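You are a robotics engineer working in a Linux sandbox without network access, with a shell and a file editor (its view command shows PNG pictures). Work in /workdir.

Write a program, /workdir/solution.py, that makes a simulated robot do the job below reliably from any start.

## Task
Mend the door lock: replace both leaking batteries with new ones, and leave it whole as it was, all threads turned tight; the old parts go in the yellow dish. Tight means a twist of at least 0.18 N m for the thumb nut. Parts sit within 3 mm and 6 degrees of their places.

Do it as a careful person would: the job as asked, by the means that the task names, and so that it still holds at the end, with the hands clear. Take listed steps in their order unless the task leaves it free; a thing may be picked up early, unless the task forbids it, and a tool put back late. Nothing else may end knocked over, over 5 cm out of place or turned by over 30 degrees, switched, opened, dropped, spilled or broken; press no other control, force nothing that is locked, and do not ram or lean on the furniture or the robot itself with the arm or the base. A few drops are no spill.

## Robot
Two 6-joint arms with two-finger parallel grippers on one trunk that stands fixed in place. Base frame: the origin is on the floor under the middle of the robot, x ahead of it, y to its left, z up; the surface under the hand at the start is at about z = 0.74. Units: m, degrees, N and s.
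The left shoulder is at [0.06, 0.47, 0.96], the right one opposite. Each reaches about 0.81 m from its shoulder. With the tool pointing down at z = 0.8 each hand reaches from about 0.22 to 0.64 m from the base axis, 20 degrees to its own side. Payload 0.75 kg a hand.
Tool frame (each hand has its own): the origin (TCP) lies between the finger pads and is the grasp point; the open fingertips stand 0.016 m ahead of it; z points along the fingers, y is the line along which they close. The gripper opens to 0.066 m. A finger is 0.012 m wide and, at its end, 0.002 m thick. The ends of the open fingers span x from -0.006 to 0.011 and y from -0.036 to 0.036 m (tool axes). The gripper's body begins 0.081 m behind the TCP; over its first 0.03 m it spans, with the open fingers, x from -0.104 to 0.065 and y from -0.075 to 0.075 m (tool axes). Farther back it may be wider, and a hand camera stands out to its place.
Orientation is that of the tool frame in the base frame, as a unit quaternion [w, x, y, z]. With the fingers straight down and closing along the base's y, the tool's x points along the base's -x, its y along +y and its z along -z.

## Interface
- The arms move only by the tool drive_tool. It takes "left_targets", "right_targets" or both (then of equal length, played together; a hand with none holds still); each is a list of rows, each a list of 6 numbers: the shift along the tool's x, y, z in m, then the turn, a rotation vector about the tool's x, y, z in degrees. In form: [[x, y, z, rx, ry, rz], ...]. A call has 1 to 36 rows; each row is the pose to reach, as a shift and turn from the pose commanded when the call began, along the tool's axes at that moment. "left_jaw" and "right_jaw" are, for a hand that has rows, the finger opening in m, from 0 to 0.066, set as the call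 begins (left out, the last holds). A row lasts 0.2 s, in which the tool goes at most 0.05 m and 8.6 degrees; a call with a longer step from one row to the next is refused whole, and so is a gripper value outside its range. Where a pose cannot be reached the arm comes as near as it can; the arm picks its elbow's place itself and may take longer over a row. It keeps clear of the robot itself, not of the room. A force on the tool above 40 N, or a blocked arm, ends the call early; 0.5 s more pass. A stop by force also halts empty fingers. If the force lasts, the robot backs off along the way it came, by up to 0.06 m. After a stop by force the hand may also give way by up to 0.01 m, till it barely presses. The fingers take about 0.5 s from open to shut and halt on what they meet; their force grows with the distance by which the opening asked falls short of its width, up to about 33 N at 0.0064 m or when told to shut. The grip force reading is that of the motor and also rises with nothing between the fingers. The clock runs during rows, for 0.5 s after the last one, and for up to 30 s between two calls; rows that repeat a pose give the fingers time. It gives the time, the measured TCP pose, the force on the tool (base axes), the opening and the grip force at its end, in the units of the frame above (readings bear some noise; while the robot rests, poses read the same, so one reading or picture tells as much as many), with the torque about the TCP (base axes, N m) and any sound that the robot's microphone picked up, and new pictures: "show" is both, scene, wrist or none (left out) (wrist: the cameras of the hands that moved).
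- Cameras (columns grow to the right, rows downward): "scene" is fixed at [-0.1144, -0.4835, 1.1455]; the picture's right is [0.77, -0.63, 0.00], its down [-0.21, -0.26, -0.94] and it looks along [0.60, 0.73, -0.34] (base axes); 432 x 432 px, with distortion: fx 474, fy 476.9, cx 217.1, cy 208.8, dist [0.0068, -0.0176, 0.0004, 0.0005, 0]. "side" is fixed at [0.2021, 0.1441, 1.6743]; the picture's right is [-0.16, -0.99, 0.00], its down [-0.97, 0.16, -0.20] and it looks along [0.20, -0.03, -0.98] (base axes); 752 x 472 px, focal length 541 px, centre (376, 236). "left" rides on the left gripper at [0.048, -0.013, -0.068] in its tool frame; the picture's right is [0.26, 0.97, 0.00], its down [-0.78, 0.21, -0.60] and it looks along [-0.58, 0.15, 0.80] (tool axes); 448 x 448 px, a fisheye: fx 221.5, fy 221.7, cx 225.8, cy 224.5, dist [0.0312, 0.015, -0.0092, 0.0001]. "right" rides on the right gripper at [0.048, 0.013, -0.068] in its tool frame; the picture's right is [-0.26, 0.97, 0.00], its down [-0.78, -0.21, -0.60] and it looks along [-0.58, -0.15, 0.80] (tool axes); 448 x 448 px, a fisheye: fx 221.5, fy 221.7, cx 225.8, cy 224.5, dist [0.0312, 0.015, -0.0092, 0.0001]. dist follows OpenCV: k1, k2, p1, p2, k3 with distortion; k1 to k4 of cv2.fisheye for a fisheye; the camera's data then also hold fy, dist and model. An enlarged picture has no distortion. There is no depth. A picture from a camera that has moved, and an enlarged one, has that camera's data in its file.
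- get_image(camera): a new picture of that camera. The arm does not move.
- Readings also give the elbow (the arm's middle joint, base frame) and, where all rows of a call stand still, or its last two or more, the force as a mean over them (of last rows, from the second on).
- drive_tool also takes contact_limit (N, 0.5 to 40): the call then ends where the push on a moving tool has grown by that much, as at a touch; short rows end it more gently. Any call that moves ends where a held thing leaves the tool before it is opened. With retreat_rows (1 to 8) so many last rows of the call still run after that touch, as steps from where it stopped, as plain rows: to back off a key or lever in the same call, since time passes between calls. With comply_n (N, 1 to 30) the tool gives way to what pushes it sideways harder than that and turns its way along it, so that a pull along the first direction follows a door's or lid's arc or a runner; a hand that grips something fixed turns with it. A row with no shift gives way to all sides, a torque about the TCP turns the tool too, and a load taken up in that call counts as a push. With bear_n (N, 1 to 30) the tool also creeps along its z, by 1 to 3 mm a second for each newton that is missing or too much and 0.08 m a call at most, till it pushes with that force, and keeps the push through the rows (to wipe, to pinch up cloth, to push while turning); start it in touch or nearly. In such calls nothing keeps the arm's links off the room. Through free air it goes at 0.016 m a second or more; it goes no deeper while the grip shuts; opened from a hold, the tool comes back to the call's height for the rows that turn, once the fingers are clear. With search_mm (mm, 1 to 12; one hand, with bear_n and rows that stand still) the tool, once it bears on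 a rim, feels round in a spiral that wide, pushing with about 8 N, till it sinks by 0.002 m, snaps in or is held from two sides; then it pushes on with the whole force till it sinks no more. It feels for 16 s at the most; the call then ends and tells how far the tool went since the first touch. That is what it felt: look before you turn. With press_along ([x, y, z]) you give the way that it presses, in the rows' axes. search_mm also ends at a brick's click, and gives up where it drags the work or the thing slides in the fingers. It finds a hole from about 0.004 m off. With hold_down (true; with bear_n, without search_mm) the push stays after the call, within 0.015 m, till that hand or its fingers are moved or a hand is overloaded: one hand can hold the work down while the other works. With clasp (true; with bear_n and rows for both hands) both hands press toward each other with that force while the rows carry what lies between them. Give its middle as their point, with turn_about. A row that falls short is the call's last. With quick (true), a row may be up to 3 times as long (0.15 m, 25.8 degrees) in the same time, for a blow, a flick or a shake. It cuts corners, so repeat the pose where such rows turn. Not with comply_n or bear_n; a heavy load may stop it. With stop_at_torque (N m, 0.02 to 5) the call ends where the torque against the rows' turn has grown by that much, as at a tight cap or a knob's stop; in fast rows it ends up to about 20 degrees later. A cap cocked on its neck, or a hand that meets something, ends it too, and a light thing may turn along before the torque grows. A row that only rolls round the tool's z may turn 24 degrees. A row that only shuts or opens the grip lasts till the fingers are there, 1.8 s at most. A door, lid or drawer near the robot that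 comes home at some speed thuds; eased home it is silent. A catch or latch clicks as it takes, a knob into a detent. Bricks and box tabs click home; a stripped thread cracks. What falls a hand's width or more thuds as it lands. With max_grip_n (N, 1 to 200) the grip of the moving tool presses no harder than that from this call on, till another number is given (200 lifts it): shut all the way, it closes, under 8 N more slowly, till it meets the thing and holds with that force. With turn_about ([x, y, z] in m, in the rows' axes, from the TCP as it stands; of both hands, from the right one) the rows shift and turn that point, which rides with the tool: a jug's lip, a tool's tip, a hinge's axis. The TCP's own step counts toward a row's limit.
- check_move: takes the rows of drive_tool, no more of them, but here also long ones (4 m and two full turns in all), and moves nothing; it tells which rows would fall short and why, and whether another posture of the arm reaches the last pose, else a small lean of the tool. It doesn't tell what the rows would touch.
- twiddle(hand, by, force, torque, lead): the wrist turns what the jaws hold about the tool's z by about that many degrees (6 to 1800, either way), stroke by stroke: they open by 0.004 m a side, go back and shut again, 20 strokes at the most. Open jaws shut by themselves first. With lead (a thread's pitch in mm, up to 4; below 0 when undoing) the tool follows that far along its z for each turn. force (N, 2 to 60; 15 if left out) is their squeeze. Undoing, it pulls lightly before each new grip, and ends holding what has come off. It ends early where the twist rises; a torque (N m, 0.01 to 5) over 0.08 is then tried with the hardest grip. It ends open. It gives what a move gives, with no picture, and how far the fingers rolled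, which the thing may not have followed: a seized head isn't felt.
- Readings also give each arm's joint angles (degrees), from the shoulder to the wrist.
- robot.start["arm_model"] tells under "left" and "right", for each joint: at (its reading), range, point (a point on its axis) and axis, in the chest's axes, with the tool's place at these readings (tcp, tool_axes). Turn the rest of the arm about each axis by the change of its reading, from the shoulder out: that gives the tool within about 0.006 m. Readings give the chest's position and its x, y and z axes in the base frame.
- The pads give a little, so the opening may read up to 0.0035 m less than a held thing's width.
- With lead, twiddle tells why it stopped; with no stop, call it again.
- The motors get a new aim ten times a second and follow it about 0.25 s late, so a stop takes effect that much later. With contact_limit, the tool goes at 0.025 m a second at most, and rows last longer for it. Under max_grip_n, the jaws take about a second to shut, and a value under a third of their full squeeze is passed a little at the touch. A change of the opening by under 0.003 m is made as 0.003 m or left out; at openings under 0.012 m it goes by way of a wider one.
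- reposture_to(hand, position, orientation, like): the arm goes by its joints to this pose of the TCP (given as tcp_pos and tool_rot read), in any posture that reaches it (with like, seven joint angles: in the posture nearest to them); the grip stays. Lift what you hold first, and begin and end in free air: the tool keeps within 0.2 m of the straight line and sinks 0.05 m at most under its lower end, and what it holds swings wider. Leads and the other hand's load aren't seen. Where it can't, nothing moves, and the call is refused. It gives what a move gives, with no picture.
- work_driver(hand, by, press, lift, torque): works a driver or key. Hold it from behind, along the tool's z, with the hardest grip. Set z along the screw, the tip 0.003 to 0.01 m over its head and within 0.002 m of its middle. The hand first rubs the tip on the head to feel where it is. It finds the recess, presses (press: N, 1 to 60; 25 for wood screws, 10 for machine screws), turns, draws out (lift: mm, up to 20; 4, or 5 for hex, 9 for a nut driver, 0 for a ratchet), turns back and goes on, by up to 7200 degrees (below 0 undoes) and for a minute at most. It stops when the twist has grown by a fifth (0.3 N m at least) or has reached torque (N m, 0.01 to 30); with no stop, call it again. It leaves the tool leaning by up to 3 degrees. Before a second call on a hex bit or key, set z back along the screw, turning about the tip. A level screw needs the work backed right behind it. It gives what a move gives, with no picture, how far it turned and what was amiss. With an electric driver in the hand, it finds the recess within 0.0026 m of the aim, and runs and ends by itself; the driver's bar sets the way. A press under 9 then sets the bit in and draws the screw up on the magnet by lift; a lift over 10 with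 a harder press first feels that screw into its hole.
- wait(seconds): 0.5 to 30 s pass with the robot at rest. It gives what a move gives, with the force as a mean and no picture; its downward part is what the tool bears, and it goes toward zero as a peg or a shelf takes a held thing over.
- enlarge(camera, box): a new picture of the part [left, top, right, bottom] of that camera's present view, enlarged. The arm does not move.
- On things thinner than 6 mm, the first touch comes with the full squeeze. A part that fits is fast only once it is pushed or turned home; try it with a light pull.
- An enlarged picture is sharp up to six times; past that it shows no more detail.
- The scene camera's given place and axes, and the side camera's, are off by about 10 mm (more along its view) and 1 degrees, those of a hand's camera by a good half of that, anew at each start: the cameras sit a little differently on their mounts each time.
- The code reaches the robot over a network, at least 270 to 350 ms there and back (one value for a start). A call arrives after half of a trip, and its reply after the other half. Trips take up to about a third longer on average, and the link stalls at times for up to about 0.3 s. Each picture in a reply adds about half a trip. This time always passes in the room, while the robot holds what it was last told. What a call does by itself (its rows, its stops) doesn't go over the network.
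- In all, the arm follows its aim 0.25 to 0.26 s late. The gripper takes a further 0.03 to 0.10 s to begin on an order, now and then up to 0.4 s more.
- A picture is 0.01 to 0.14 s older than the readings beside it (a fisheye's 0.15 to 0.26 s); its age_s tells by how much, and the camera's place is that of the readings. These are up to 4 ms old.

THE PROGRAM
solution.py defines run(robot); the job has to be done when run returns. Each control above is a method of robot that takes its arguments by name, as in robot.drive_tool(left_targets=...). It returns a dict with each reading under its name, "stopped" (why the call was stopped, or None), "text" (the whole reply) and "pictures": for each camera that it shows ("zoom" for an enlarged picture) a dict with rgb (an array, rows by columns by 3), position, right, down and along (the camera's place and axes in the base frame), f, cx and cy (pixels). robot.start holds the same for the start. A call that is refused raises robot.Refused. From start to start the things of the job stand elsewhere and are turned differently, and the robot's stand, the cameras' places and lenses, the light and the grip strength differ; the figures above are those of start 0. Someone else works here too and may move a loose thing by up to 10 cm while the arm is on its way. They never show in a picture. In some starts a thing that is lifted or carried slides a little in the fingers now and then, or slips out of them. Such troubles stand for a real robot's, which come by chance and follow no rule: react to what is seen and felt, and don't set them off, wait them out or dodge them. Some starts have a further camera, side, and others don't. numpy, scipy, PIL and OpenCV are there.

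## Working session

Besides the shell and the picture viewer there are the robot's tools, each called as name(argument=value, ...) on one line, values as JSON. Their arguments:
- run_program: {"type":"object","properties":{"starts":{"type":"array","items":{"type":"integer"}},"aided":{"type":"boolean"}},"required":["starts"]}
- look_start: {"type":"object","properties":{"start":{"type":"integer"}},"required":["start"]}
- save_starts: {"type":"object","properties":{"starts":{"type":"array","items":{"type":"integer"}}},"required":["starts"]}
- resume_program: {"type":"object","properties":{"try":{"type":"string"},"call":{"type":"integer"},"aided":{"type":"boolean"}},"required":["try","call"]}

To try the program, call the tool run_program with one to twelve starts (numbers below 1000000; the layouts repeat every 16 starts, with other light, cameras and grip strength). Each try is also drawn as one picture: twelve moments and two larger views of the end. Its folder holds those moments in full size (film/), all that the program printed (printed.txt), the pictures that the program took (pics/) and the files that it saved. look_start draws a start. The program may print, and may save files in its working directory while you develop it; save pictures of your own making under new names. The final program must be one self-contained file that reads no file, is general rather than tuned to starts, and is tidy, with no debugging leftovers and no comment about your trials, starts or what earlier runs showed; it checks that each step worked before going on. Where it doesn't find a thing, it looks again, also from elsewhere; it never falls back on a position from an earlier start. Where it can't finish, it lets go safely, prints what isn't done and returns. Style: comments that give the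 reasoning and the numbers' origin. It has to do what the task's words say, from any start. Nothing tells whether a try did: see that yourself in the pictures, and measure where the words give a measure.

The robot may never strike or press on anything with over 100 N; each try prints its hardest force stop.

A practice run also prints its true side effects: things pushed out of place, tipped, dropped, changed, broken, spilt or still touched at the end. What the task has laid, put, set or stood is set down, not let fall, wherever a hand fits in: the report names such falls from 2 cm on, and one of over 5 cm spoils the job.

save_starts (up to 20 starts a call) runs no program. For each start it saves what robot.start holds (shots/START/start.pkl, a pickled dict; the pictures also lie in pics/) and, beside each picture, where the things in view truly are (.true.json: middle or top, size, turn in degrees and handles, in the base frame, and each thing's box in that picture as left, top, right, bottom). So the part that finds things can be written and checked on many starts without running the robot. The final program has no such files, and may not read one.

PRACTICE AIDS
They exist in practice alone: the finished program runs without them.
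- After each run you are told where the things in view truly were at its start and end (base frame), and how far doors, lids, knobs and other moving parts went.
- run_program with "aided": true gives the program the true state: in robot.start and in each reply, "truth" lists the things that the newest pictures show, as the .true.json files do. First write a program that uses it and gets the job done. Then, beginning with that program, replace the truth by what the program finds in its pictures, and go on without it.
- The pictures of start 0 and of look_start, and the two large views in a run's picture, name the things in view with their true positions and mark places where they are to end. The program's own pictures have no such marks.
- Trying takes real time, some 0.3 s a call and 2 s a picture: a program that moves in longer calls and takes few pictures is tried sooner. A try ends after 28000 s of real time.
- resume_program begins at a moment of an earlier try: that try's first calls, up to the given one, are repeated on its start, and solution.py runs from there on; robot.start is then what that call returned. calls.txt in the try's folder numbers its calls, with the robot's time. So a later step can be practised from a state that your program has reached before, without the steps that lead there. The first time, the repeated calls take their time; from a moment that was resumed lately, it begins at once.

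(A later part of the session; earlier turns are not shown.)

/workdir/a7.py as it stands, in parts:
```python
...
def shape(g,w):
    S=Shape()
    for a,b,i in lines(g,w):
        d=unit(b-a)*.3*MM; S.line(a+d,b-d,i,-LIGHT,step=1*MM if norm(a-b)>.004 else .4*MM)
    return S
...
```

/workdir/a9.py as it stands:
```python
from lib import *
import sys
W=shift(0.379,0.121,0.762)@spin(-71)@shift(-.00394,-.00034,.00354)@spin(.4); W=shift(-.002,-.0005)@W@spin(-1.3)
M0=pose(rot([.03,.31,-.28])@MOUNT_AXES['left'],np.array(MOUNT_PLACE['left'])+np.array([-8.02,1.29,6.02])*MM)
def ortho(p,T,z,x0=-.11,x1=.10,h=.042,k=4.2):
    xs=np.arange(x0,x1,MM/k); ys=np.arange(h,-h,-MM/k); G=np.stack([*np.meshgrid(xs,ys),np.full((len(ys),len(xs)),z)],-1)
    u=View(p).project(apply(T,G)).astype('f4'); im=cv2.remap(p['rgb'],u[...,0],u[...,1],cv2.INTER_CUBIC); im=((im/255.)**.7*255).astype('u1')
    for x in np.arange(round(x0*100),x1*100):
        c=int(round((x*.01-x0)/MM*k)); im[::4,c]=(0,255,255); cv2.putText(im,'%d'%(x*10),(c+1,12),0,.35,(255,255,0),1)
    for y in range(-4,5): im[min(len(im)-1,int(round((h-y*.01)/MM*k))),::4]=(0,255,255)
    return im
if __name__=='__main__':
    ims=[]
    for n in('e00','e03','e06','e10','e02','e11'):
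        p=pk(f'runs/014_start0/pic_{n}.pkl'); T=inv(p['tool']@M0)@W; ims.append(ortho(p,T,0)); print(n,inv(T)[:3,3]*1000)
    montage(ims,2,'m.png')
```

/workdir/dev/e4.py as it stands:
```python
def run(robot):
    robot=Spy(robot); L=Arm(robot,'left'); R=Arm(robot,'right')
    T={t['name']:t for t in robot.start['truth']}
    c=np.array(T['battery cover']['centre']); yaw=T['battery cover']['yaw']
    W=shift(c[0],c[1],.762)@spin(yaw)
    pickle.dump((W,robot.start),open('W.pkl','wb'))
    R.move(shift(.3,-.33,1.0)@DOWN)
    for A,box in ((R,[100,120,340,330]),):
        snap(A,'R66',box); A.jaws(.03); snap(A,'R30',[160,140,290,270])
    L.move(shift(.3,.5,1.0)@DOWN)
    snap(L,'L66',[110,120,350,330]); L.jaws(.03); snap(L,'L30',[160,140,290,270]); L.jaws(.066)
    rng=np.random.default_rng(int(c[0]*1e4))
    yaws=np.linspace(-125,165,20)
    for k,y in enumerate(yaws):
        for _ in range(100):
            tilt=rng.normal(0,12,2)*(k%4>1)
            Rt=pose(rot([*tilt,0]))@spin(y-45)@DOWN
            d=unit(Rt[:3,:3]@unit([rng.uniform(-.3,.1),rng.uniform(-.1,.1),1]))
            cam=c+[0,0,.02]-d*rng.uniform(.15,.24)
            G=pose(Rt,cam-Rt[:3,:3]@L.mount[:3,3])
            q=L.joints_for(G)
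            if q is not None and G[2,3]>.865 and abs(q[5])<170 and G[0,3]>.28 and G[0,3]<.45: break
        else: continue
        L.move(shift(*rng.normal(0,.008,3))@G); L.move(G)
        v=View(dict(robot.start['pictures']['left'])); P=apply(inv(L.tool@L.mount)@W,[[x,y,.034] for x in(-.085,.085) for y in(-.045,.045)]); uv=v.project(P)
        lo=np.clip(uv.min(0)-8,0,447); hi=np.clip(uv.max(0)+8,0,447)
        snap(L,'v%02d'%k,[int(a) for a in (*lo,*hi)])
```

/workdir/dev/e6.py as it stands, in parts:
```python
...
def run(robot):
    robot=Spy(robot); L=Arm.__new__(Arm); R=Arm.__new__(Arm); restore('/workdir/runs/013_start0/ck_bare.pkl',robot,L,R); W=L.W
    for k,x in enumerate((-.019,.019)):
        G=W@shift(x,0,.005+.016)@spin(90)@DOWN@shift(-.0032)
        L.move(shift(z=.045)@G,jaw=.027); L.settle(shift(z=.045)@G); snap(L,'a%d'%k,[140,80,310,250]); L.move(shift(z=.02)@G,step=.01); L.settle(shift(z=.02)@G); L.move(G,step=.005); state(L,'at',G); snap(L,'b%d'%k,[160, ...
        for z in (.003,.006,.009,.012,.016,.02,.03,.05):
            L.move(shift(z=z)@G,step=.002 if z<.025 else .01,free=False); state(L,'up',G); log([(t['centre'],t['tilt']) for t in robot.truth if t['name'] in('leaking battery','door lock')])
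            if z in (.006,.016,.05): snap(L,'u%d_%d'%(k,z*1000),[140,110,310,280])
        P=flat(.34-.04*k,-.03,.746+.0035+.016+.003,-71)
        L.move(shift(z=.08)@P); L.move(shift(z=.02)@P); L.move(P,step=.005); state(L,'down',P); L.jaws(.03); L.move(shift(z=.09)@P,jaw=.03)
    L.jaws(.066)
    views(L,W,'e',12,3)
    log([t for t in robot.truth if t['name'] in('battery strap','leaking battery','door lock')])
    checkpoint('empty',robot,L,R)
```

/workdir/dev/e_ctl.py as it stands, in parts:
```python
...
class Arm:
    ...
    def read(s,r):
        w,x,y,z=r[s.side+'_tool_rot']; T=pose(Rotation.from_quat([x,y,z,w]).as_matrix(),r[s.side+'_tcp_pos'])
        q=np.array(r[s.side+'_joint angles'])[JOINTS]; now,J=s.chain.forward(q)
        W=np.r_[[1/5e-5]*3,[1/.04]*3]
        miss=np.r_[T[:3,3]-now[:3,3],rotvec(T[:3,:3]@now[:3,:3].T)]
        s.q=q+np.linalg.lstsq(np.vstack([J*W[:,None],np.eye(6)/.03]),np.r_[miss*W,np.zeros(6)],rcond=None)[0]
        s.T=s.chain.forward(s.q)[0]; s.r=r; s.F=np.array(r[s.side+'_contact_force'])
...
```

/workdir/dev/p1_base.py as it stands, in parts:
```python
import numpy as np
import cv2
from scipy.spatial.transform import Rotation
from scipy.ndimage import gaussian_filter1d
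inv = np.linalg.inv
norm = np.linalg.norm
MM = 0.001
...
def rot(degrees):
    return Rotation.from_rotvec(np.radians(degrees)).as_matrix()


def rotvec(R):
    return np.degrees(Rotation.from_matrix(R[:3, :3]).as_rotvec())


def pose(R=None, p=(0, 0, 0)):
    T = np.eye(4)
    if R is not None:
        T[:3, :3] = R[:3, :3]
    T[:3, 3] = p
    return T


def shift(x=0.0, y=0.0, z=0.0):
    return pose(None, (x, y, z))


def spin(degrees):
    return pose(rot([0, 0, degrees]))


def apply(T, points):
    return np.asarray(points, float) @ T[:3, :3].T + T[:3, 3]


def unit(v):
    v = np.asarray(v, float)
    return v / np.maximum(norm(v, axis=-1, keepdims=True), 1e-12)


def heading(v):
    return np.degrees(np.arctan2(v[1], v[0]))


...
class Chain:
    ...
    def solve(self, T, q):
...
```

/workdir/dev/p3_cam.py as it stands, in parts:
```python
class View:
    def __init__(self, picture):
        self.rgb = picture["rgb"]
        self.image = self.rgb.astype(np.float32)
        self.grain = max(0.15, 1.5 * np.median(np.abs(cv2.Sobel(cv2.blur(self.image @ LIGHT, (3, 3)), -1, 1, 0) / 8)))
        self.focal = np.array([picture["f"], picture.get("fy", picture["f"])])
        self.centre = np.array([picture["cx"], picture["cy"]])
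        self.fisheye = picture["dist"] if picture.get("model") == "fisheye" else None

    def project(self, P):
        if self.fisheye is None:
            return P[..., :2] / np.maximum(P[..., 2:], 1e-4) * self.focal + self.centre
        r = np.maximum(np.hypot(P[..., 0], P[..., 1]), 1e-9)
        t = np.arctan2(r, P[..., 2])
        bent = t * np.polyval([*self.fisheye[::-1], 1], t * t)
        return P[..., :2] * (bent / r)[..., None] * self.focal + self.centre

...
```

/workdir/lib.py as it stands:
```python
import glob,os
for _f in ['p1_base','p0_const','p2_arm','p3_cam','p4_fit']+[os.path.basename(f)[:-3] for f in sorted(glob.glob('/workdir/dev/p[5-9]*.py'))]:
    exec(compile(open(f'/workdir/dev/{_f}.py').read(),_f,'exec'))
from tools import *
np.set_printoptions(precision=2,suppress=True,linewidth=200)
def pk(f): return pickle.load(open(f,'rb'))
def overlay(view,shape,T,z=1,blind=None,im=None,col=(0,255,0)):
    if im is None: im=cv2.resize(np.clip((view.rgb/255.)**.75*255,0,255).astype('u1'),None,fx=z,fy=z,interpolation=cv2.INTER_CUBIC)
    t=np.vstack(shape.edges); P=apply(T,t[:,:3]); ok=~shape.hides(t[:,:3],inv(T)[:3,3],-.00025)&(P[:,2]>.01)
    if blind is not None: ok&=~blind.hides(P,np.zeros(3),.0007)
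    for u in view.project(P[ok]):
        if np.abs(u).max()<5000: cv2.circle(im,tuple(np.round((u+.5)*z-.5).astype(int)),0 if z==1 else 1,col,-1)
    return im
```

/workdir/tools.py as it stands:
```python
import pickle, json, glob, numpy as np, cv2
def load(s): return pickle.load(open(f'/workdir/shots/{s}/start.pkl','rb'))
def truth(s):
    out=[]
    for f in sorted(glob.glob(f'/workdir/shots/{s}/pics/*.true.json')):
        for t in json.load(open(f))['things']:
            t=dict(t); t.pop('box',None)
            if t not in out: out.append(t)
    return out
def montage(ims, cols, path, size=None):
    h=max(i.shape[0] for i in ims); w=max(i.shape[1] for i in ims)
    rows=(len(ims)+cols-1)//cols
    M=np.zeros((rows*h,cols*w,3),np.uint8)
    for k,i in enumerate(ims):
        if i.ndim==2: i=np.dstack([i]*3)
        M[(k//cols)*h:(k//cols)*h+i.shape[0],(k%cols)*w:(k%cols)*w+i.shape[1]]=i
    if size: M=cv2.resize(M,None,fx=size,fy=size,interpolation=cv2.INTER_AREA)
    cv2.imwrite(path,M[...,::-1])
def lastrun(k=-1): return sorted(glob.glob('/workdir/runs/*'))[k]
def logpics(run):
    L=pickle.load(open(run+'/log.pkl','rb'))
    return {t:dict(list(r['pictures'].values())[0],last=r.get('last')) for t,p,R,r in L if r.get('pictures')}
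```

View /workdir/m.png

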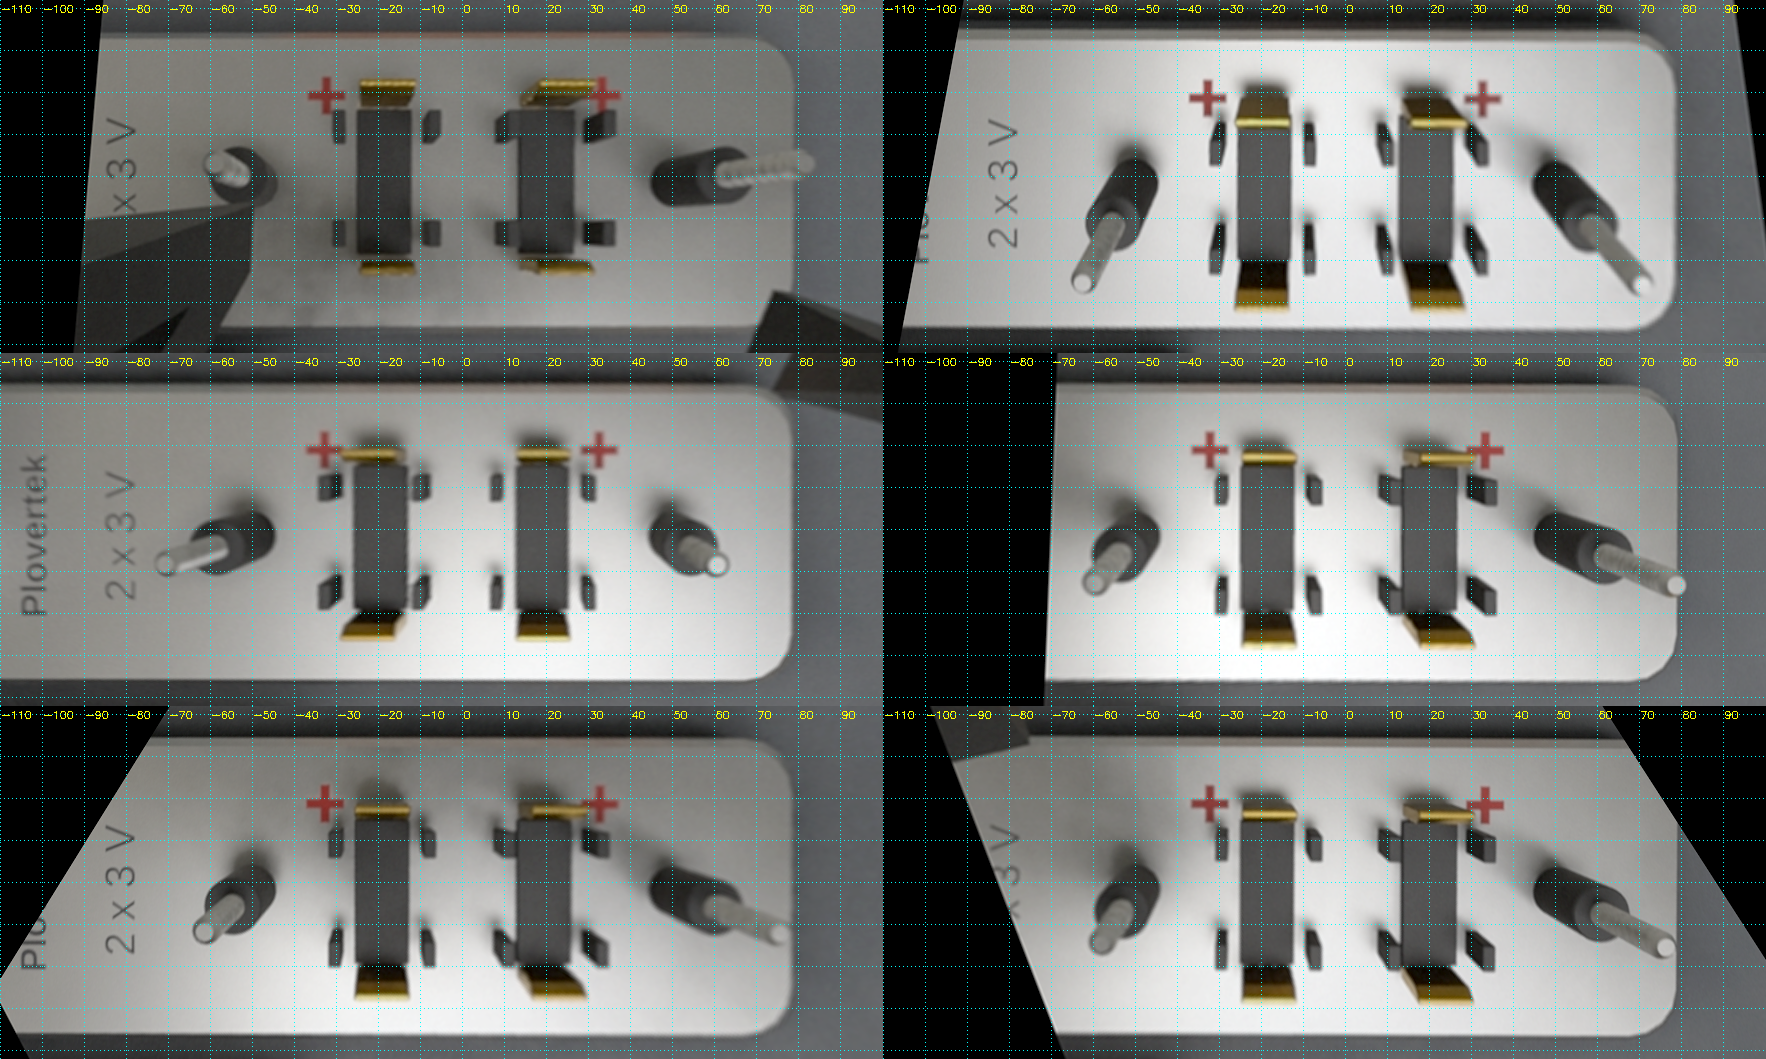

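```bash
cd /workdir && cat > a10.py <<'EOF'
from lib import *
ims=[];k=.62
def px(p): return np.round(np.c_[(0.42-p[:,1])*1000*k,(0.72-p[:,0])*1000*k]).astype(np.int32)
col={'door lock':(200,200,200),'battery cover':(90,90,90),'fresh battery':(60,120,255),'yellow dish':(255,220,0),'repair tray':(120,120,160),'cell rest':(255,255,255),'leaflet':(255,150,150),'recycling tub':(0,200,0)}
for s in range(16):
    im=np.zeros((int(580*k),int(780*k),3),'u1'); T=[t for t in truth(s) if 'centre' in t]; info=[]
    for t in T:
        if t['name'] not in col: continue
        c=np.array(t['centre']); a,b=np.array(t['size'][:2])/2
        if t['name']=='door lock': continue
        P=apply(shift(*c)@spin(t['yaw']),[[a,b,0],[a,-b,0],[-a,-b,0],[-a,b,0]])
        cv2.polylines(im,[px(P)],True,col[t['name']],1)
        if t['name']=='battery cover':
            F=shift(*c)@spin(t['yaw']); cv2.polylines(im,[px(apply(F,[[.078,.035,0],[.078,-.035,0],[-.192,-.035,0],[-.192,.035,0]])),px(apply(F,[[-.14,0,0],[-.16,0,0],[-.16,.103,0],[-.14,.103,0]]))],True,(200,200,200),1)
        if t['name']=='fresh battery': cv2.fillPoly(im,[px(P)],col[t['name']]); info.append((t['centre'],t['yaw'],t['tilt']))
        if t['name'] in('leaflet','repair tray'): info.append((t['name'][:4],t['centre'][:2],t['yaw']))
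    for y in(.47,-.47): cv2.circle(im,tuple(px(np.array([[.06,y]]))[0]),int(600*k),(60,60,0),1)
    cv2.putText(im,str(s),(4,16),0,.6,(255,255,255),1); im[-1]=im[:,-1]=80; ims.append(im); print(s,*info)
montage(ims,4,'m.png')
EOF
python3 a10.py
```

```text
0 ([0.541, -0.064, 0.748], -31.0, 0) ([0.456, -0.158, 0.755], 121.0, 7) ('repa', [0.34, 0.093], -90.0) ('leaf', [0.7, 0.099], -90.0)
1 ([0.363, -0.037, 0.755], 86.0, 7) ([0.505, -0.063, 0.755], -178.0, 7) ('repa', [0.397, 0.07], -97.0) ('leaf', [0.698, 0.082], -91.0)
2 ([0.588, -0.191, 0.748], 178.0, 56) ([0.411, -0.082, 0.754], 97.0, 3) ('repa', [0.415, 0.008], -88.0)
3 ([0.322, -0.162, 0.754], 148.0, 11) ([0.431, -0.221, 0.758], -171.0, 47) ('repa', [0.333, 0.064], -97.0) ('leaf', [0.688, 0.091], -81.0)
4 ([0.519, 0.022, 0.758], 100.0, 16) ([0.528, -0.041, 0.754], -179.0, 146) ('repa', [0.387, 0.163], -89.0) ('leaf', [0.677, 0.122], -87.0)
5 ([0.308, -0.013, 0.755], 129.0, 7) ([0.42, -0.093, 0.754], -177.0, 7) ('repa', [0.364, 0.071], -85.0) ('leaf', [0.742, 0.131], -95.0)
6 ([0.492, 0.065, 0.748], -107.0, 0) ([0.407, 0.207, 0.755], 13.0, 114) ('repa', [0.307, 0.172], -89.0) ('leaf', [0.659, 0.243], -96.0)
7 ([0.539, 0.024, 0.748], -144.0, 124) ([0.543, -0.104, 0.748], -73.0, 0) ('repa', [0.368, 0.075], -90.0) ('leaf', [0.727, -0.011], -95.0)
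8 ([0.549, -0.048, 0.759], 79.0, 21) ([0.426, -0.164, 0.755], 61.0, 7) ('repa', [0.423, 0.085], -94.0)
9 ([0.394, 0.162, 0.754], 86.0, 0) ([0.502, 0.049, 0.761], 178.0, 43) ('repa', [0.364, 0.217], -96.0) ('leaf', [0.725, 0.056], -100.0)
10 ([0.535, -0.005, 0.754], -156.0, 169) ([0.589, -0.073, 0.748], 175.0, 0) ('repa', [0.398, 0.122], -87.0) ('leaf', [0.738, 0.1], -85.0)
11 ([0.46, -0.171, 0.748], 86.0, 0) ([0.537, 0.02, 0.748], -17.0, 0) ('repa', [0.353, 0.133], -91.0)
12 ([0.58, 0.031, 0.749], 144.0, 158) ([0.433, 0.084, 0.76], -155.0, 20) ('repa', [0.362, 0.226], -91.0)
13 ([0.484, 0.163, 0.762], -58.0, 11) ([0.473, 0.038, 0.759], -91.0, 16) ('repa', [0.337, 0.135], -86.0) ('leaf', [0.636, 0.08], -88.0)
14 ([0.487, 0.102, 0.755], 55.0, 7) ([0.567, 0.013, 0.749], -179.0, 130) ('repa', [0.38, 0.036], -94.0) ('leaf', [0.689, 0.072], -86.0)
15 ([0.284, 0.224, 0.755], 0.0, 8) ([0.514, 0.172, 0.748], 144.0, 1) ('repa', [0.34, 0.226], -83.0) ('leaf', [0.663, 0.192], -88.0)
```

View /workdir/m.png

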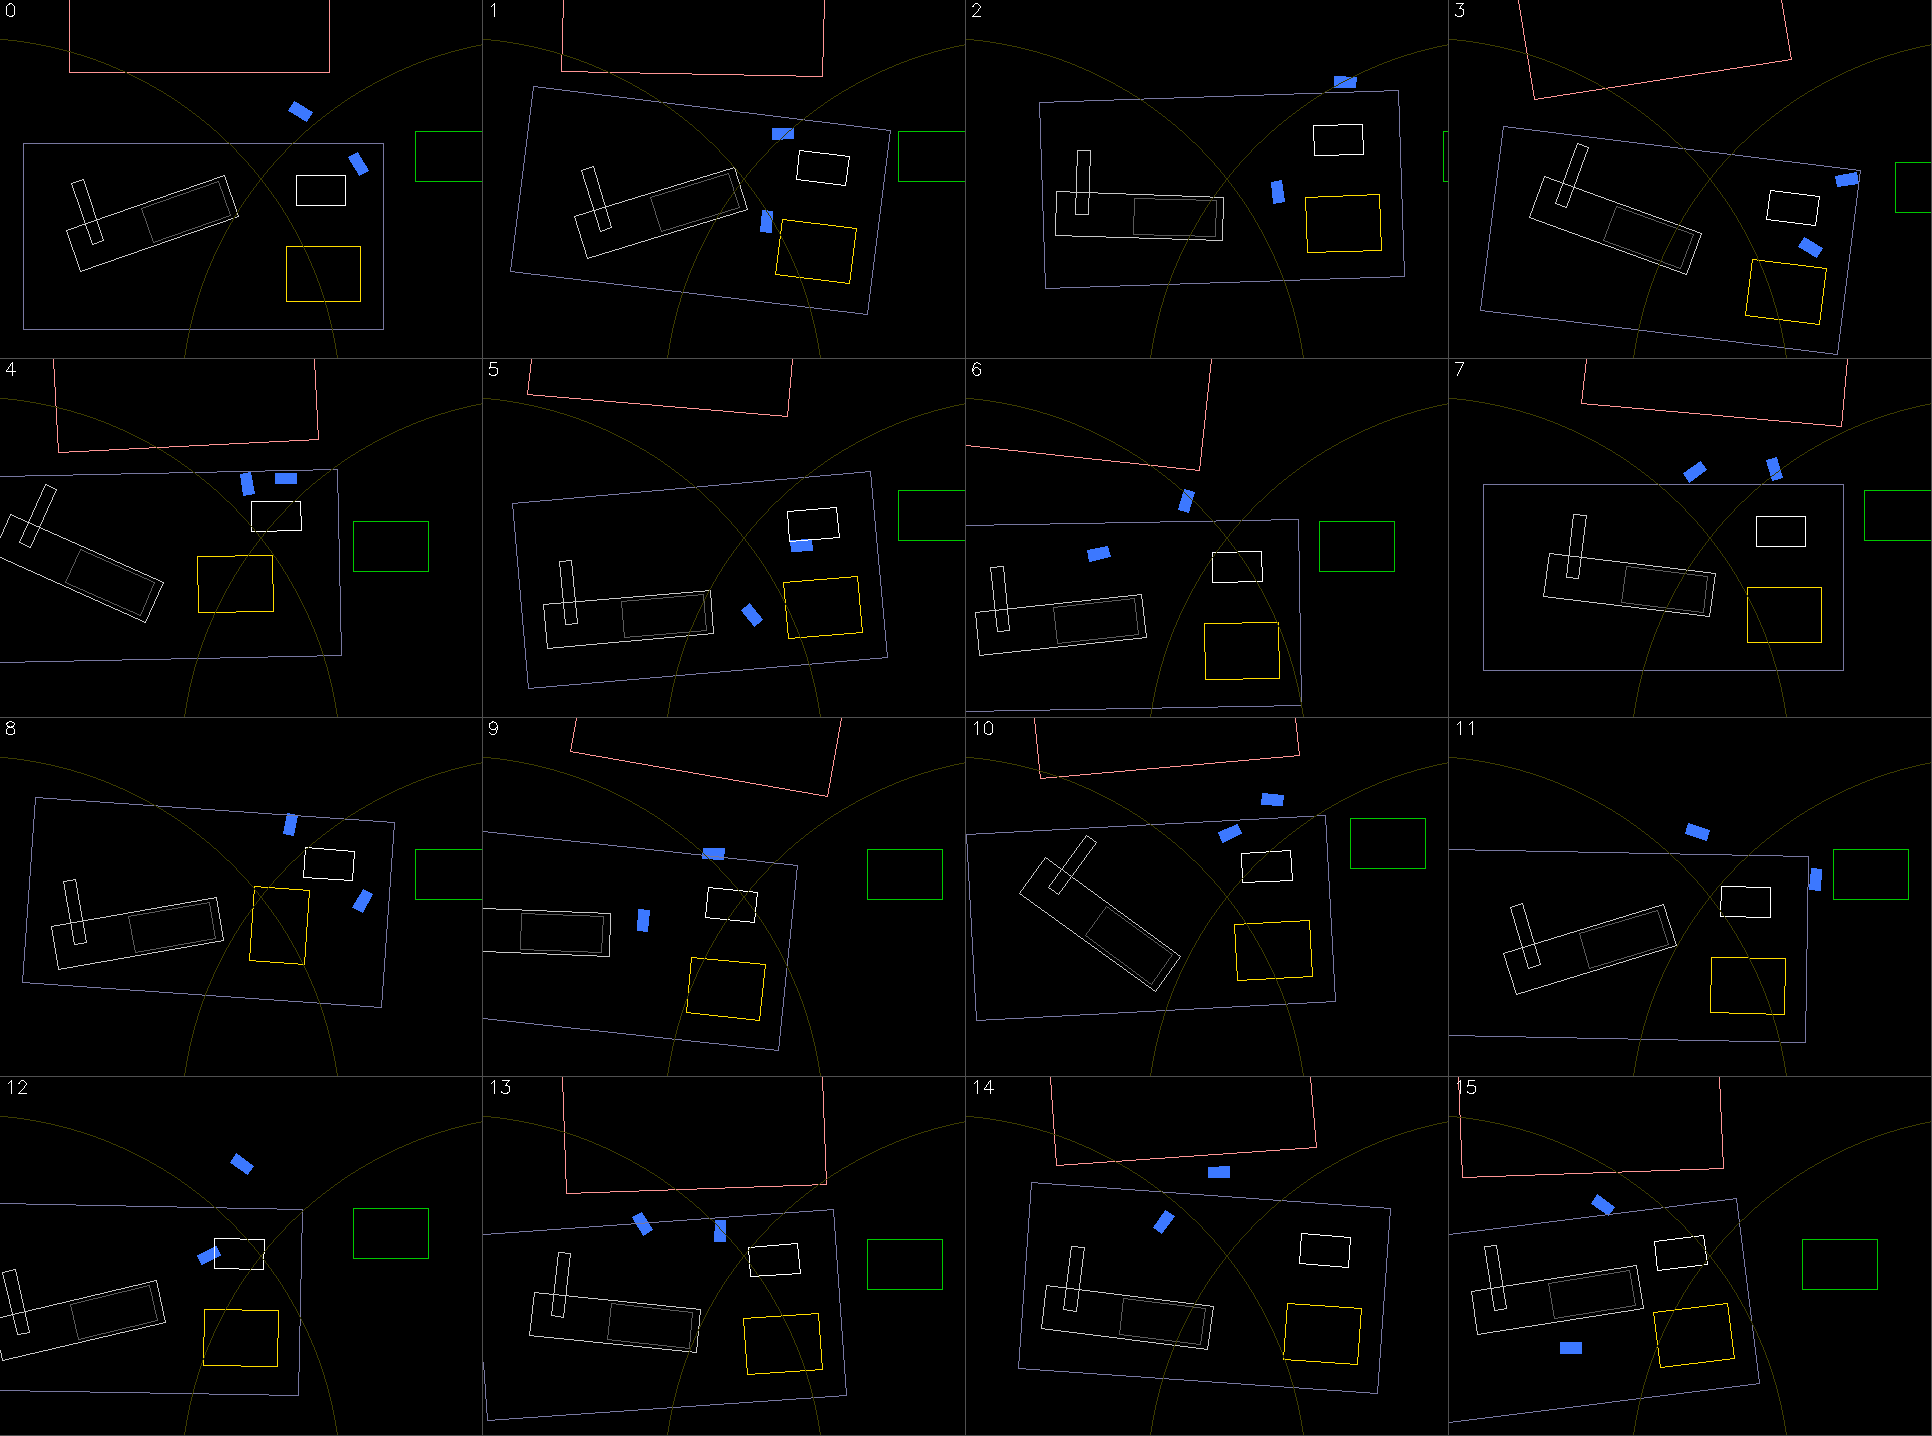

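```bash
cd /workdir && cat > dev/p4_fit.py <<'EOF'


ANY = np.zeros(3)
LIGHT = np.array([0.58, 0.58, 0.58])
WARM = np.array([0.7, 0.3, -1.0])
RED = np.array([1.0, -0.65, -0.35])
BLUE = np.array([-0.8, -0.2, 1.0])
ORANGE = np.array([1.0, -0.2, -0.8])


def edge_rows(points, tangents, inward, tone, weight):
    ones = np.ones((len(points), 1))
    return np.c_[points, unit(tangents) * ones, unit(inward) * ones, tone * ones, weight * ones]


def carry(T, rows):
    return np.c_[apply(T, rows[:, :3]), rows[:, 3:6] @ T[:3, :3].T, rows[:, 6:9] @ T[:3, :3].T, rows[:, 9:]]


def line_rows(a, b, inward, tone, weight, step=2 * MM):
    a, b = np.array(a, float), np.array(b, float)
    n = max(2, int(round(norm(b - a) / step)))
    t = (np.arange(n)[:, None] + 0.75) / (n + 0.5)
    return edge_rows(a + t * (b - a), b - a, inward, tone, weight)


def ring_rows(centre, radius, tone, weight, n=None):
    n = n or max(14, int(radius / (0.3 * MM)))
    t = np.arange(n) * 2 * np.pi / n
    out = np.c_[np.cos(t), np.sin(t), 0 * t]
    return edge_rows(centre + radius * out, np.cross(Z, out), -out, tone, weight)


class Solid:
    def __init__(self, place, half, round_, tone, weight):
        self.place, self.half, self.round, self.tone, self.weight = place, np.array(half, float), round_, tone, weight

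    def moved(self, T):
        return Solid(T @ self.place, self.half, self.round, self.tone, self.weight)

    def outline(self, eye):
        eye, half, rows = apply(inv(self.place), eye), self.half, []
        faces = lambda point, normal: ((eye - point) * normal).sum(-1) > 0
        if self.round:
            for end in (-Z, Z):
                rim = ring_rows(half[2] * end, half[0], self.tone, self.weight)
                rim = rim[faces(rim[:, :3], -rim[:, 6:9]) != faces(rim[:, :3], end)]
                rim[:, 6:9] = unit(rim[:, 6:9] - end)
                rows.append(rim)
            if norm(eye[:2]) > half[0]:
                for side in (-1, 1):
                    out = rot([0, 0, heading(eye) + side * np.degrees(np.arccos(half[0] / norm(eye[:2])))]) @ X
                    rows.append(line_rows(half * (out - Z), half * (out + Z), -out, self.tone, self.weight))
        else:
            for along, u, v in ((X, Y, Z), (Y, Z, X), (Z, X, Y)):
                for a, b in ((u, v), (u, -v), (-u, v), (-u, -v)):
                    if faces(half * a, a) != faces(half * b, b):
                        rows.append(line_rows(half * (a + b - along), half * (a + b + along), -a - b,
                                              self.tone, self.weight))
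        return carry(self.place, np.vstack(rows))

    def hides(self, points, eye, grow):
        back = inv(self.place)
        a, half = apply(back, points), self.half + grow
        d = apply(back, eye) - a + 1e-12
        enter, leave = np.sort([(-half - a) / d, (half - a) / d], axis=0)
        if self.round:
            dd, ad = (d[:, :2] ** 2).sum(1), (a[:, :2] * d[:, :2]).sum(1)
            root = np.sqrt(np.maximum(ad ** 2 - dd * ((a[:, :2] ** 2).sum(1) - half[0] ** 2), 0))
            enter[:, 0], leave[:, 0] = (-ad - root) / dd, (-ad + root) / dd
        return np.maximum(enter.max(1), 0) < np.minimum(leave.min(1), 1) - 1e-9


class Shape:
    def __init__(self):
        self.rows, self.solids = [np.zeros((0, 13))], []

    def line(self, a, b, inward, tone=ANY, weight=1.0, step=2 * MM):
        self.rows.append(line_rows(a, b, inward, tone, weight, step))
        return self

    def ring(self, centre, radius, tone=ANY, weight=1.0):
        self.rows.append(ring_rows(np.array(centre), radius, tone, weight))
        return self

    def frame(self, centre, half_x, half_y, tone=ANY, weight=1.0, corner=0.0, step=2 * MM):
        for along, across, a, b in ((X, Y, half_x, half_y), (Y, X, half_y, half_x)):
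            for s in (-1, 1):
                middle = centre + s * b * across
                self.line(middle - (a - corner) * along, middle + (a - corner) * along, -s * across, tone, weight, step)
        return self

    def box(self, centre, half, tone=None, weight=1.0):
        self.solids.append(Solid(shift(*centre), half, False, tone, weight))
        return self

    def post(self, x, y, foot, top, radius, tone=None, weight=1.0):
        self.solids.append(Solid(shift(x, y, (foot + top) / 2), (radius, radius, (top - foot) / 2), True, tone, weight))
        return self

    def add(self, other, place=np.eye(4)):
        self.rows += [carry(place, rows) for rows in other.rows]
        self.solids += [solid.moved(place) for solid in other.solids]
        return self

    def hides(self, points, eye, grow):
        hidden = np.zeros(len(points), bool)
        for solid in self.solids:
            hidden |= solid.hides(points, eye, grow)
        return hidden

    def edges(self, eye):
        rows = np.vstack(self.rows + [s.outline(eye) for s in self.solids if s.tone is not None])
        return rows[~self.hides(rows[:, :3], eye, -0.2 * MM)]


def nudge(T, x):
    return T @ pose(rot(x[3:]), x[:3])


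def gap(A, B):
    D = inv(A) @ B
    return np.r_[D[:3, 3], rotvec(D)]


class Sketch:
    def __init__(self, view, shape, T, blind):
        e = shape.edges(inv(T)[:3, 3])
        P = apply(T, e[:, :3])
        e = e[view.shows(P) & ~blind.hides(P, np.zeros(3), 0.7 * MM)]
        self.pixels, self.weights = view.project(apply(T, e[:, :3])), e[:, 12]
        towards = lambda d: (view.project(apply(T, e[:, :3] + 1e-5 * d)) - self.pixels) / 1e-5
        normals = unit(towards(e[:, 3:6]))[:, ::-1] * [1, -1]
        self.normals = normals * np.where((towards(e[:, 6:9]) * normals).sum(1) < 0, -1, 1)[:, None]
        self.tones = e[:, 9:12]
        G = np.stack([towards(axis) for axis in np.eye(3)], 2)
        self.motion = np.concatenate([G, np.radians(np.cross(e[:, None, :3], G))], 2)


def toned(slopes, tones):
    return np.where(tones.any(-1), (slopes * tones).sum(-1), np.abs(slopes @ LIGHT))


def edge_candidates(view, sketch, reach):
    s = np.arange(-reach - 2, reach + 2.01, 0.5)
    across, along = sketch.normals[:, None, None], sketch.normals[:, None, None, ::-1] * [1, -1]
    grid = sketch.pixels[:, None, None] + s[:, None, None] * across + np.arange(-2, 3)[:, None] * along
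    strips = view.sample(grid).mean(2)
    g = toned(2 * gaussian_filter1d(strips, 1.5, axis=1, order=1, mode="nearest"), sketch.tones[:, None])
    left, mid, right = g[:, :-2], g[:, 1:-1], g[:, 2:]
    peaks = np.where((mid >= left) & (mid > right) & (mid > 0), mid, 0)
    best = np.argsort(-peaks, axis=1)[:, :6]
    pick = lambda a: np.take_along_axis(a, best, 1)
    offset = s[1:-1][best] + 0.25 * pick(left - right) / np.minimum(pick(left - 2 * mid + right), -1e-6)
    strength = pick(peaks)
    clear = strength ** 2 / (strength ** 2 + (3 * view.grain) ** 2)
    return np.clip(offset, -reach - 2, reach + 2), clear ** 2 * (strength / np.maximum(strength[:, :1], 1e-6)) ** 0.35


Fit = namedtuple("Fit", "place information share count")


def fit(view, shape, blind, guess, covariance, start, reaches=(8, 4, 2)):
    prior, T = block_diag(inv(covariance), 1 / 0.5 ** 2), start
    for reach in reaches:
        sketch = Sketch(view, shape, T, blind)
        if len(sketch.pixels) < 10:
            return Fit(guess, np.zeros((6, 6)), 0.0, 0)
        offsets, merit = edge_candidates(view, sketch, reach)
        J = np.c_[np.einsum("nij,ni->nj", sketch.motion, sketch.normals), sketch.tones.any(1)]
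        x, away = np.zeros(7), np.r_[gap(guess, T), 0]
        for sigma in np.geomspace(reach / 2, max(0.5, reach / 5), 6):
            miss = offsets - (J @ x)[:, None]
            belief = merit * np.exp(-0.5 * (miss / sigma) ** 2)
            belief *= (sketch.weights / (belief.sum(1) + 0.15) / (sigma ** 2 + 1))[:, None]
            H = J.T @ (J * belief.sum(1)[:, None])
            x += np.linalg.solve(H + prior, J.T @ (belief * miss).sum(1) - prior @ (away + x))
        T = nudge(T, x[:6])
    found = (merit * (np.abs(offsets - (J @ x)[:, None]) < 1.2)).max(1)
    information = H[:6, :6] - np.outer(H[:6, 6], H[6, :6]) / (H[6, 6] + prior[6, 6])
    return Fit(T, information, float(np.average(found, weights=sketch.weights)), len(found))


def search(view, shape, blind, guess, covariance, tries=4):
    sketch = Sketch(view, shape, guess, blind)
    if len(sketch.pixels) < 10:
        return Fit(guess, np.zeros((6, 6)), 0.0, 0)
    some = slice(None, None, len(sketch.pixels) // 160 + 1)
    random, root = np.random.default_rng(0), np.linalg.cholesky(covariance)
    x = 1.2 * random.normal(size=(2500, 6)) @ root.T
    for narrower in (0.3, 0.12, 0):
        moves = np.einsum("nij,kj->kni", sketch.motion[some], x)
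        slopes = (view.sample(sketch.pixels[some] + moves + 3 * sketch.normals[some], view.soft)
                  - view.sample(sketch.pixels[some] + moves - 3 * sketch.normals[some], view.soft))
        g = np.maximum(toned(slopes, sketch.tones[some]), 0)
        order = np.argsort(-(g / (g + 15)) @ sketch.weights[some])
        x, moves = x[order], moves[order]
        if narrower:
            x = np.vstack([x[:40], np.repeat(x[:40], 20, 0) + narrower * random.normal(size=(800, 6)) @ root.T])
    starts = [guess]
    while len(x) and len(starts) < tries:
        starts.append(nudge(guess, x[0]))
        other = np.sqrt(((moves - moves[0]) ** 2).sum(2).mean(1)) > 5
        x, moves = x[other], moves[other]
    fits = [fit(view, shape, blind, guess, covariance, T, (6, 4, 2)) for T in starts]
    strain = lambda f: gap(guess, f.place) @ np.linalg.solve(covariance, gap(guess, f.place))
    return max(fits, key=lambda f: f.share - 0.004 * strain(f))
EOF
python3 - <<'EOF'
s=open('/workdir/dev/p1_base.py').read()
s=s.replace("import numpy as np\nimport cv2\n","from collections import namedtuple\n\nimport cv2\nimport numpy as np\nfrom scipy.linalg import block_diag\n")
open('/workdir/dev/p1_base.py','w').write(s)
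s=open('/workdir/dev/p3_cam.py').read()
s=s.replace("        self.grain =","        self.soft = cv2.GaussianBlur(self.image, (0, 0), 1.5)\n        self.grain =")
s+='''
    def shows(self, P, margin=4):
        pixels = self.project(P)
        inside = (pixels > margin) & (pixels < np.array(self.rgb.shape[1::-1]) - 1 - margin)
        return inside.all(-1) & (P[..., 2] > 0.01)

    def sample(self, pixels, image=None):
        flat = pixels.reshape(len(pixels), -1, 2).astype(np.float32)
        colours = cv2.remap(self.image if image is None else image, flat, None, cv2.INTER_LINEAR,
                            borderMode=cv2.BORDER_REPLICATE)
        return colours.reshape(*pixels.shape[:-1], -1)
'''
open('/workdir/dev/p3_cam.py','w').write(s)
s=open('/workdir/lib.py').read()
s=s[:s.index('def overlay')]+'''def overlay(view,shape,T,z=1,blind=None,im=None,col=(0,255,0)):
    if im is None: im=cv2.resize(np.clip((view.rgb/255.)**.75*255,0,255).astype('u1'),None,fx=z,fy=z,interpolation=cv2.INTER_CUBIC)
    for u in Sketch(view,shape,T,blind or Shape()).pixels: cv2.circle(im,tuple(np.round((u+.5)*z-.5).astype(int)),0 if z==1 else 1,col,-1)
    return im
def cov(mm,deg): return np.diag(np.r_[np.ones(3)*mm*MM,np.ones(3)*deg]**2)
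'''
open('/workdir/lib.py','w').write(s)
EOF
cat > a11.py <<'EOF'
from a9 import *
from scipy.optimize import least_squares
G=dict(hw=34.3,xe=78,px=32.5,py=20,pl=4.5,pw=.9,bx=19,bw=6.2,bl=17,bh=2.5,qx=10.3,qy=12.5,qw=1.25,ql=3,qh=12,pr=6,ph=21,sr=2.5,sh=44,st=45,tr=1.8)
def model(g):
    g={k:v*MM for k,v in g.items()}; globals().update(g)
    S=Shape().frame(np.array([xe-.135,0,0]),.135,hw,LIGHT,.5,.012,.004)
    for s in(-1,1):
        for a,b in((pl,pw),(pw,pl)):
            c=np.array([s*px,py,0]); al,ac=(X,Y) if a>b else (Y,X)
            for u in(-1,1):
                for w in(-1,1): S.line(c+u*pw*1.6*al+w*pw*ac,c+u*pl*al+w*pw*ac,-w*ac,RED)
        S.box((s*bx,0,bh/2),(bw,bl,bh/2),-LIGHT).post(s*.05,0,0,ph,pr,-LIGHT).post(s*.05,0,ph,sh,sr,ANY).ring((s*.05,0,st),tr,LIGHT)
        for u in(-1,1):
            S.box((s*bx,u*.0195,.009),(.006,.002,.009))
            for w in(-1,1): S.box((s*bx+w*qx,u*qy,qh/2),(qw,ql,qh/2),-LIGHT)
    return S
ps=[pk(f) for f in sorted(glob.glob('runs/014_start0/pic_e*.pkl'))]; ps=[p for p in ps if p['f']>280]; vs=[View(p) for p in ps]
Ts=[inv(p['tool']@M0)@W@shift(0,-.0013) for p in ps]; T0=list(Ts)
for it in range(6):
    S=model(G); fs=[fit(v,S,Shape(),t0,cov(1,.3),T,(4,2,2)) for v,T,t0 in zip(vs,Ts,T0)]; Ts=[f.place for f in fs]
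    H=np.eye(len(G))*1; b=np.zeros(len(G))
    for v,T in zip(vs,Ts):
        sk=Sketch(v,S,T,Shape()); off,mer=edge_candidates(v,sk,3 if it<3 else 2); bel=mer*np.exp(-.5*(off/(2.5 if it<3 else 1))**2); w=bel.sum(1)/(bel.sum(1)+.15); o=(bel*off).sum(1)/(bel.sum(1)+1e-9); J=[]
        for k in G:
            p2=Sketch(v,model({**G,k:G[k]+.002}),T,Shape()).pixels
            d=p2[None]-sk.pixels[:,None]; i=norm(d,axis=2).argmin(1); d=d[np.arange(len(i)),i]; J.append(np.where(norm(d,axis=1)<.05,(d*sk.normals).sum(1)/.002,0))
        J=np.array(J).T; Jp=np.einsum('nij,ni->nj',sk.motion,sk.normals); A=J.T@(Jp*w[:,None])@inv(Jp.T@(Jp*w[:,None])+inv(cov(.3,.1)))
        H+=J.T@(J*w[:,None])-A@(Jp.T@(J*w[:,None])); b+=J.T@(w*o)
    for k,d in zip(list(G),np.linalg.solve(H,b)): G[k]=round(G[k]+d,2)
    print({k:float(v) for k,v in G.items()},np.array([f.share for f in fs]))
print(np.array([gap(a,b)*[1000,1000,1000,1,1,1] for a,b in zip(T0,Ts)]))
montage([overlay(v,S,T,2) for v,T in list(zip(vs,Ts))[1::4]][:2],2,'m.png')
EOF
python3 a11.py
```

```text
{'hw': 34.15, 'xe': 77.16, 'px': 32.28, 'py': 20.5, 'pl': 4.5, 'pw': 1.02, 'bx': 18.91, 'bw': 6.4, 'bl': 17.06, 'bh': 1.44, 'qx': 10.36, 'qy': 12.03, 'qw': 1.3, 'ql': 2.87, 'qh': 11.41, 'pr': 5.94, 'ph': 18.94, 'sr': 2.43, 'sh': 40.51, 'st': 41.71, 'tr': 1.48} [0.8  0.88 0.74 0.8  0.79]
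{'hw': 34.34, 'xe': 77.81, 'px': 32.5, 'py': 20.53, 'pl': 4.5, 'pw': 1.03, 'bx': 18.99, 'bw': 6.39, 'bl': 17.12, 'bh': 2.1, 'qx': 10.39, 'qy': 12.02, 'qw': 1.31, 'ql': 2.84, 'qh': 12.23, 'pr': 5.88, 'ph': 19.99, 'sr': 2.44, 'sh': 40.94, 'st': 42.56, 'tr': 1.46} [0.93 0.96 0.9  0.93 0.91]
{'hw': 34.44, 'xe': 78.01, 'px': 32.58, 'py': 20.54, 'pl': 4.5, 'pw': 1.03, 'bx': 19.02, 'bw': 6.38, 'bl': 17.16, 'bh': 2.36, 'qx': 10.4, 'qy': 12.03, 'qw': 1.3, 'ql': 2.84, 'qh': 12.59, 'pr': 5.86, 'ph': 20.43, 'sr': 2.44, 'sh': 41.25, 'st': 42.96, 'tr': 1.46} [0.93 0.96 0.9  0.94 0.93]
{'hw': 34.06, 'xe': 77.84, 'px': 32.52, 'py': 20.49, 'pl': 4.5, 'pw': 1.03, 'bx': 19.0, 'bw': 6.39, 'bl': 16.85, 'bh': 2.02, 'qx': 10.38, 'qy': 11.99, 'qw': 1.31, 'ql': 2.77, 'qh': 12.67, 'pr': 5.84, 'ph': 20.33, 'sr': 2.5, 'sh': 41.07, 'st': 42.72, 'tr': 1.42} [0.93 0.96 0.9  0.94 0.92]
{'hw': 34.09, 'xe': 78.0, 'px': 32.57, 'py': 20.51, 'pl': 4.5, 'pw': 1.03, 'bx': 19.02, 'bw': 6.4, 'bl': 16.85, 'bh': 2.13, 'qx': 10.38, 'qy': 12.0, 'qw': 1.32, 'ql': 2.77, 'qh': 12.82, 'pr': 5.83, 'ph': 20.57, 'sr': 2.5, 'sh': 41.33, 'st': 42.93, 'tr': 1.42} [0.93 0.96 0.9  0.94 0.93]
{'hw': 34.1, 'xe': 78.03, 'px': 32.58, 'py': 20.52, 'pl': 4.5, 'pw': 1.03, 'bx': 19.03, 'bw': 6.4, 'bl': 16.85, 'bh': 2.14, 'qx': 10.39, 'qy': 12.0, 'qw': 1.32, 'ql': 2.77, 'qh': 12.87, 'pr': 5.83, 'ph': 20.64, 'sr': 2.5, 'sh': 41.43, 'st': 43.01, 'tr': 1.42} [0.93 0.96 0.9  0.94 0.93]
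[[ 0.19 -0.16  0.82  0.43 -0.09  0.01]
 [-0.2  -0.29  0.69  0.06 -0.1  -0.17]
 [-0.1  -0.32  0.54  0.27 -0.18 -0.14]
 [ 0.29 -0.23  0.8   0.35 -0.16 -0.12]
 [ 0.19 -0.44  0.83  0.37 -0.2  -0.27]]
```

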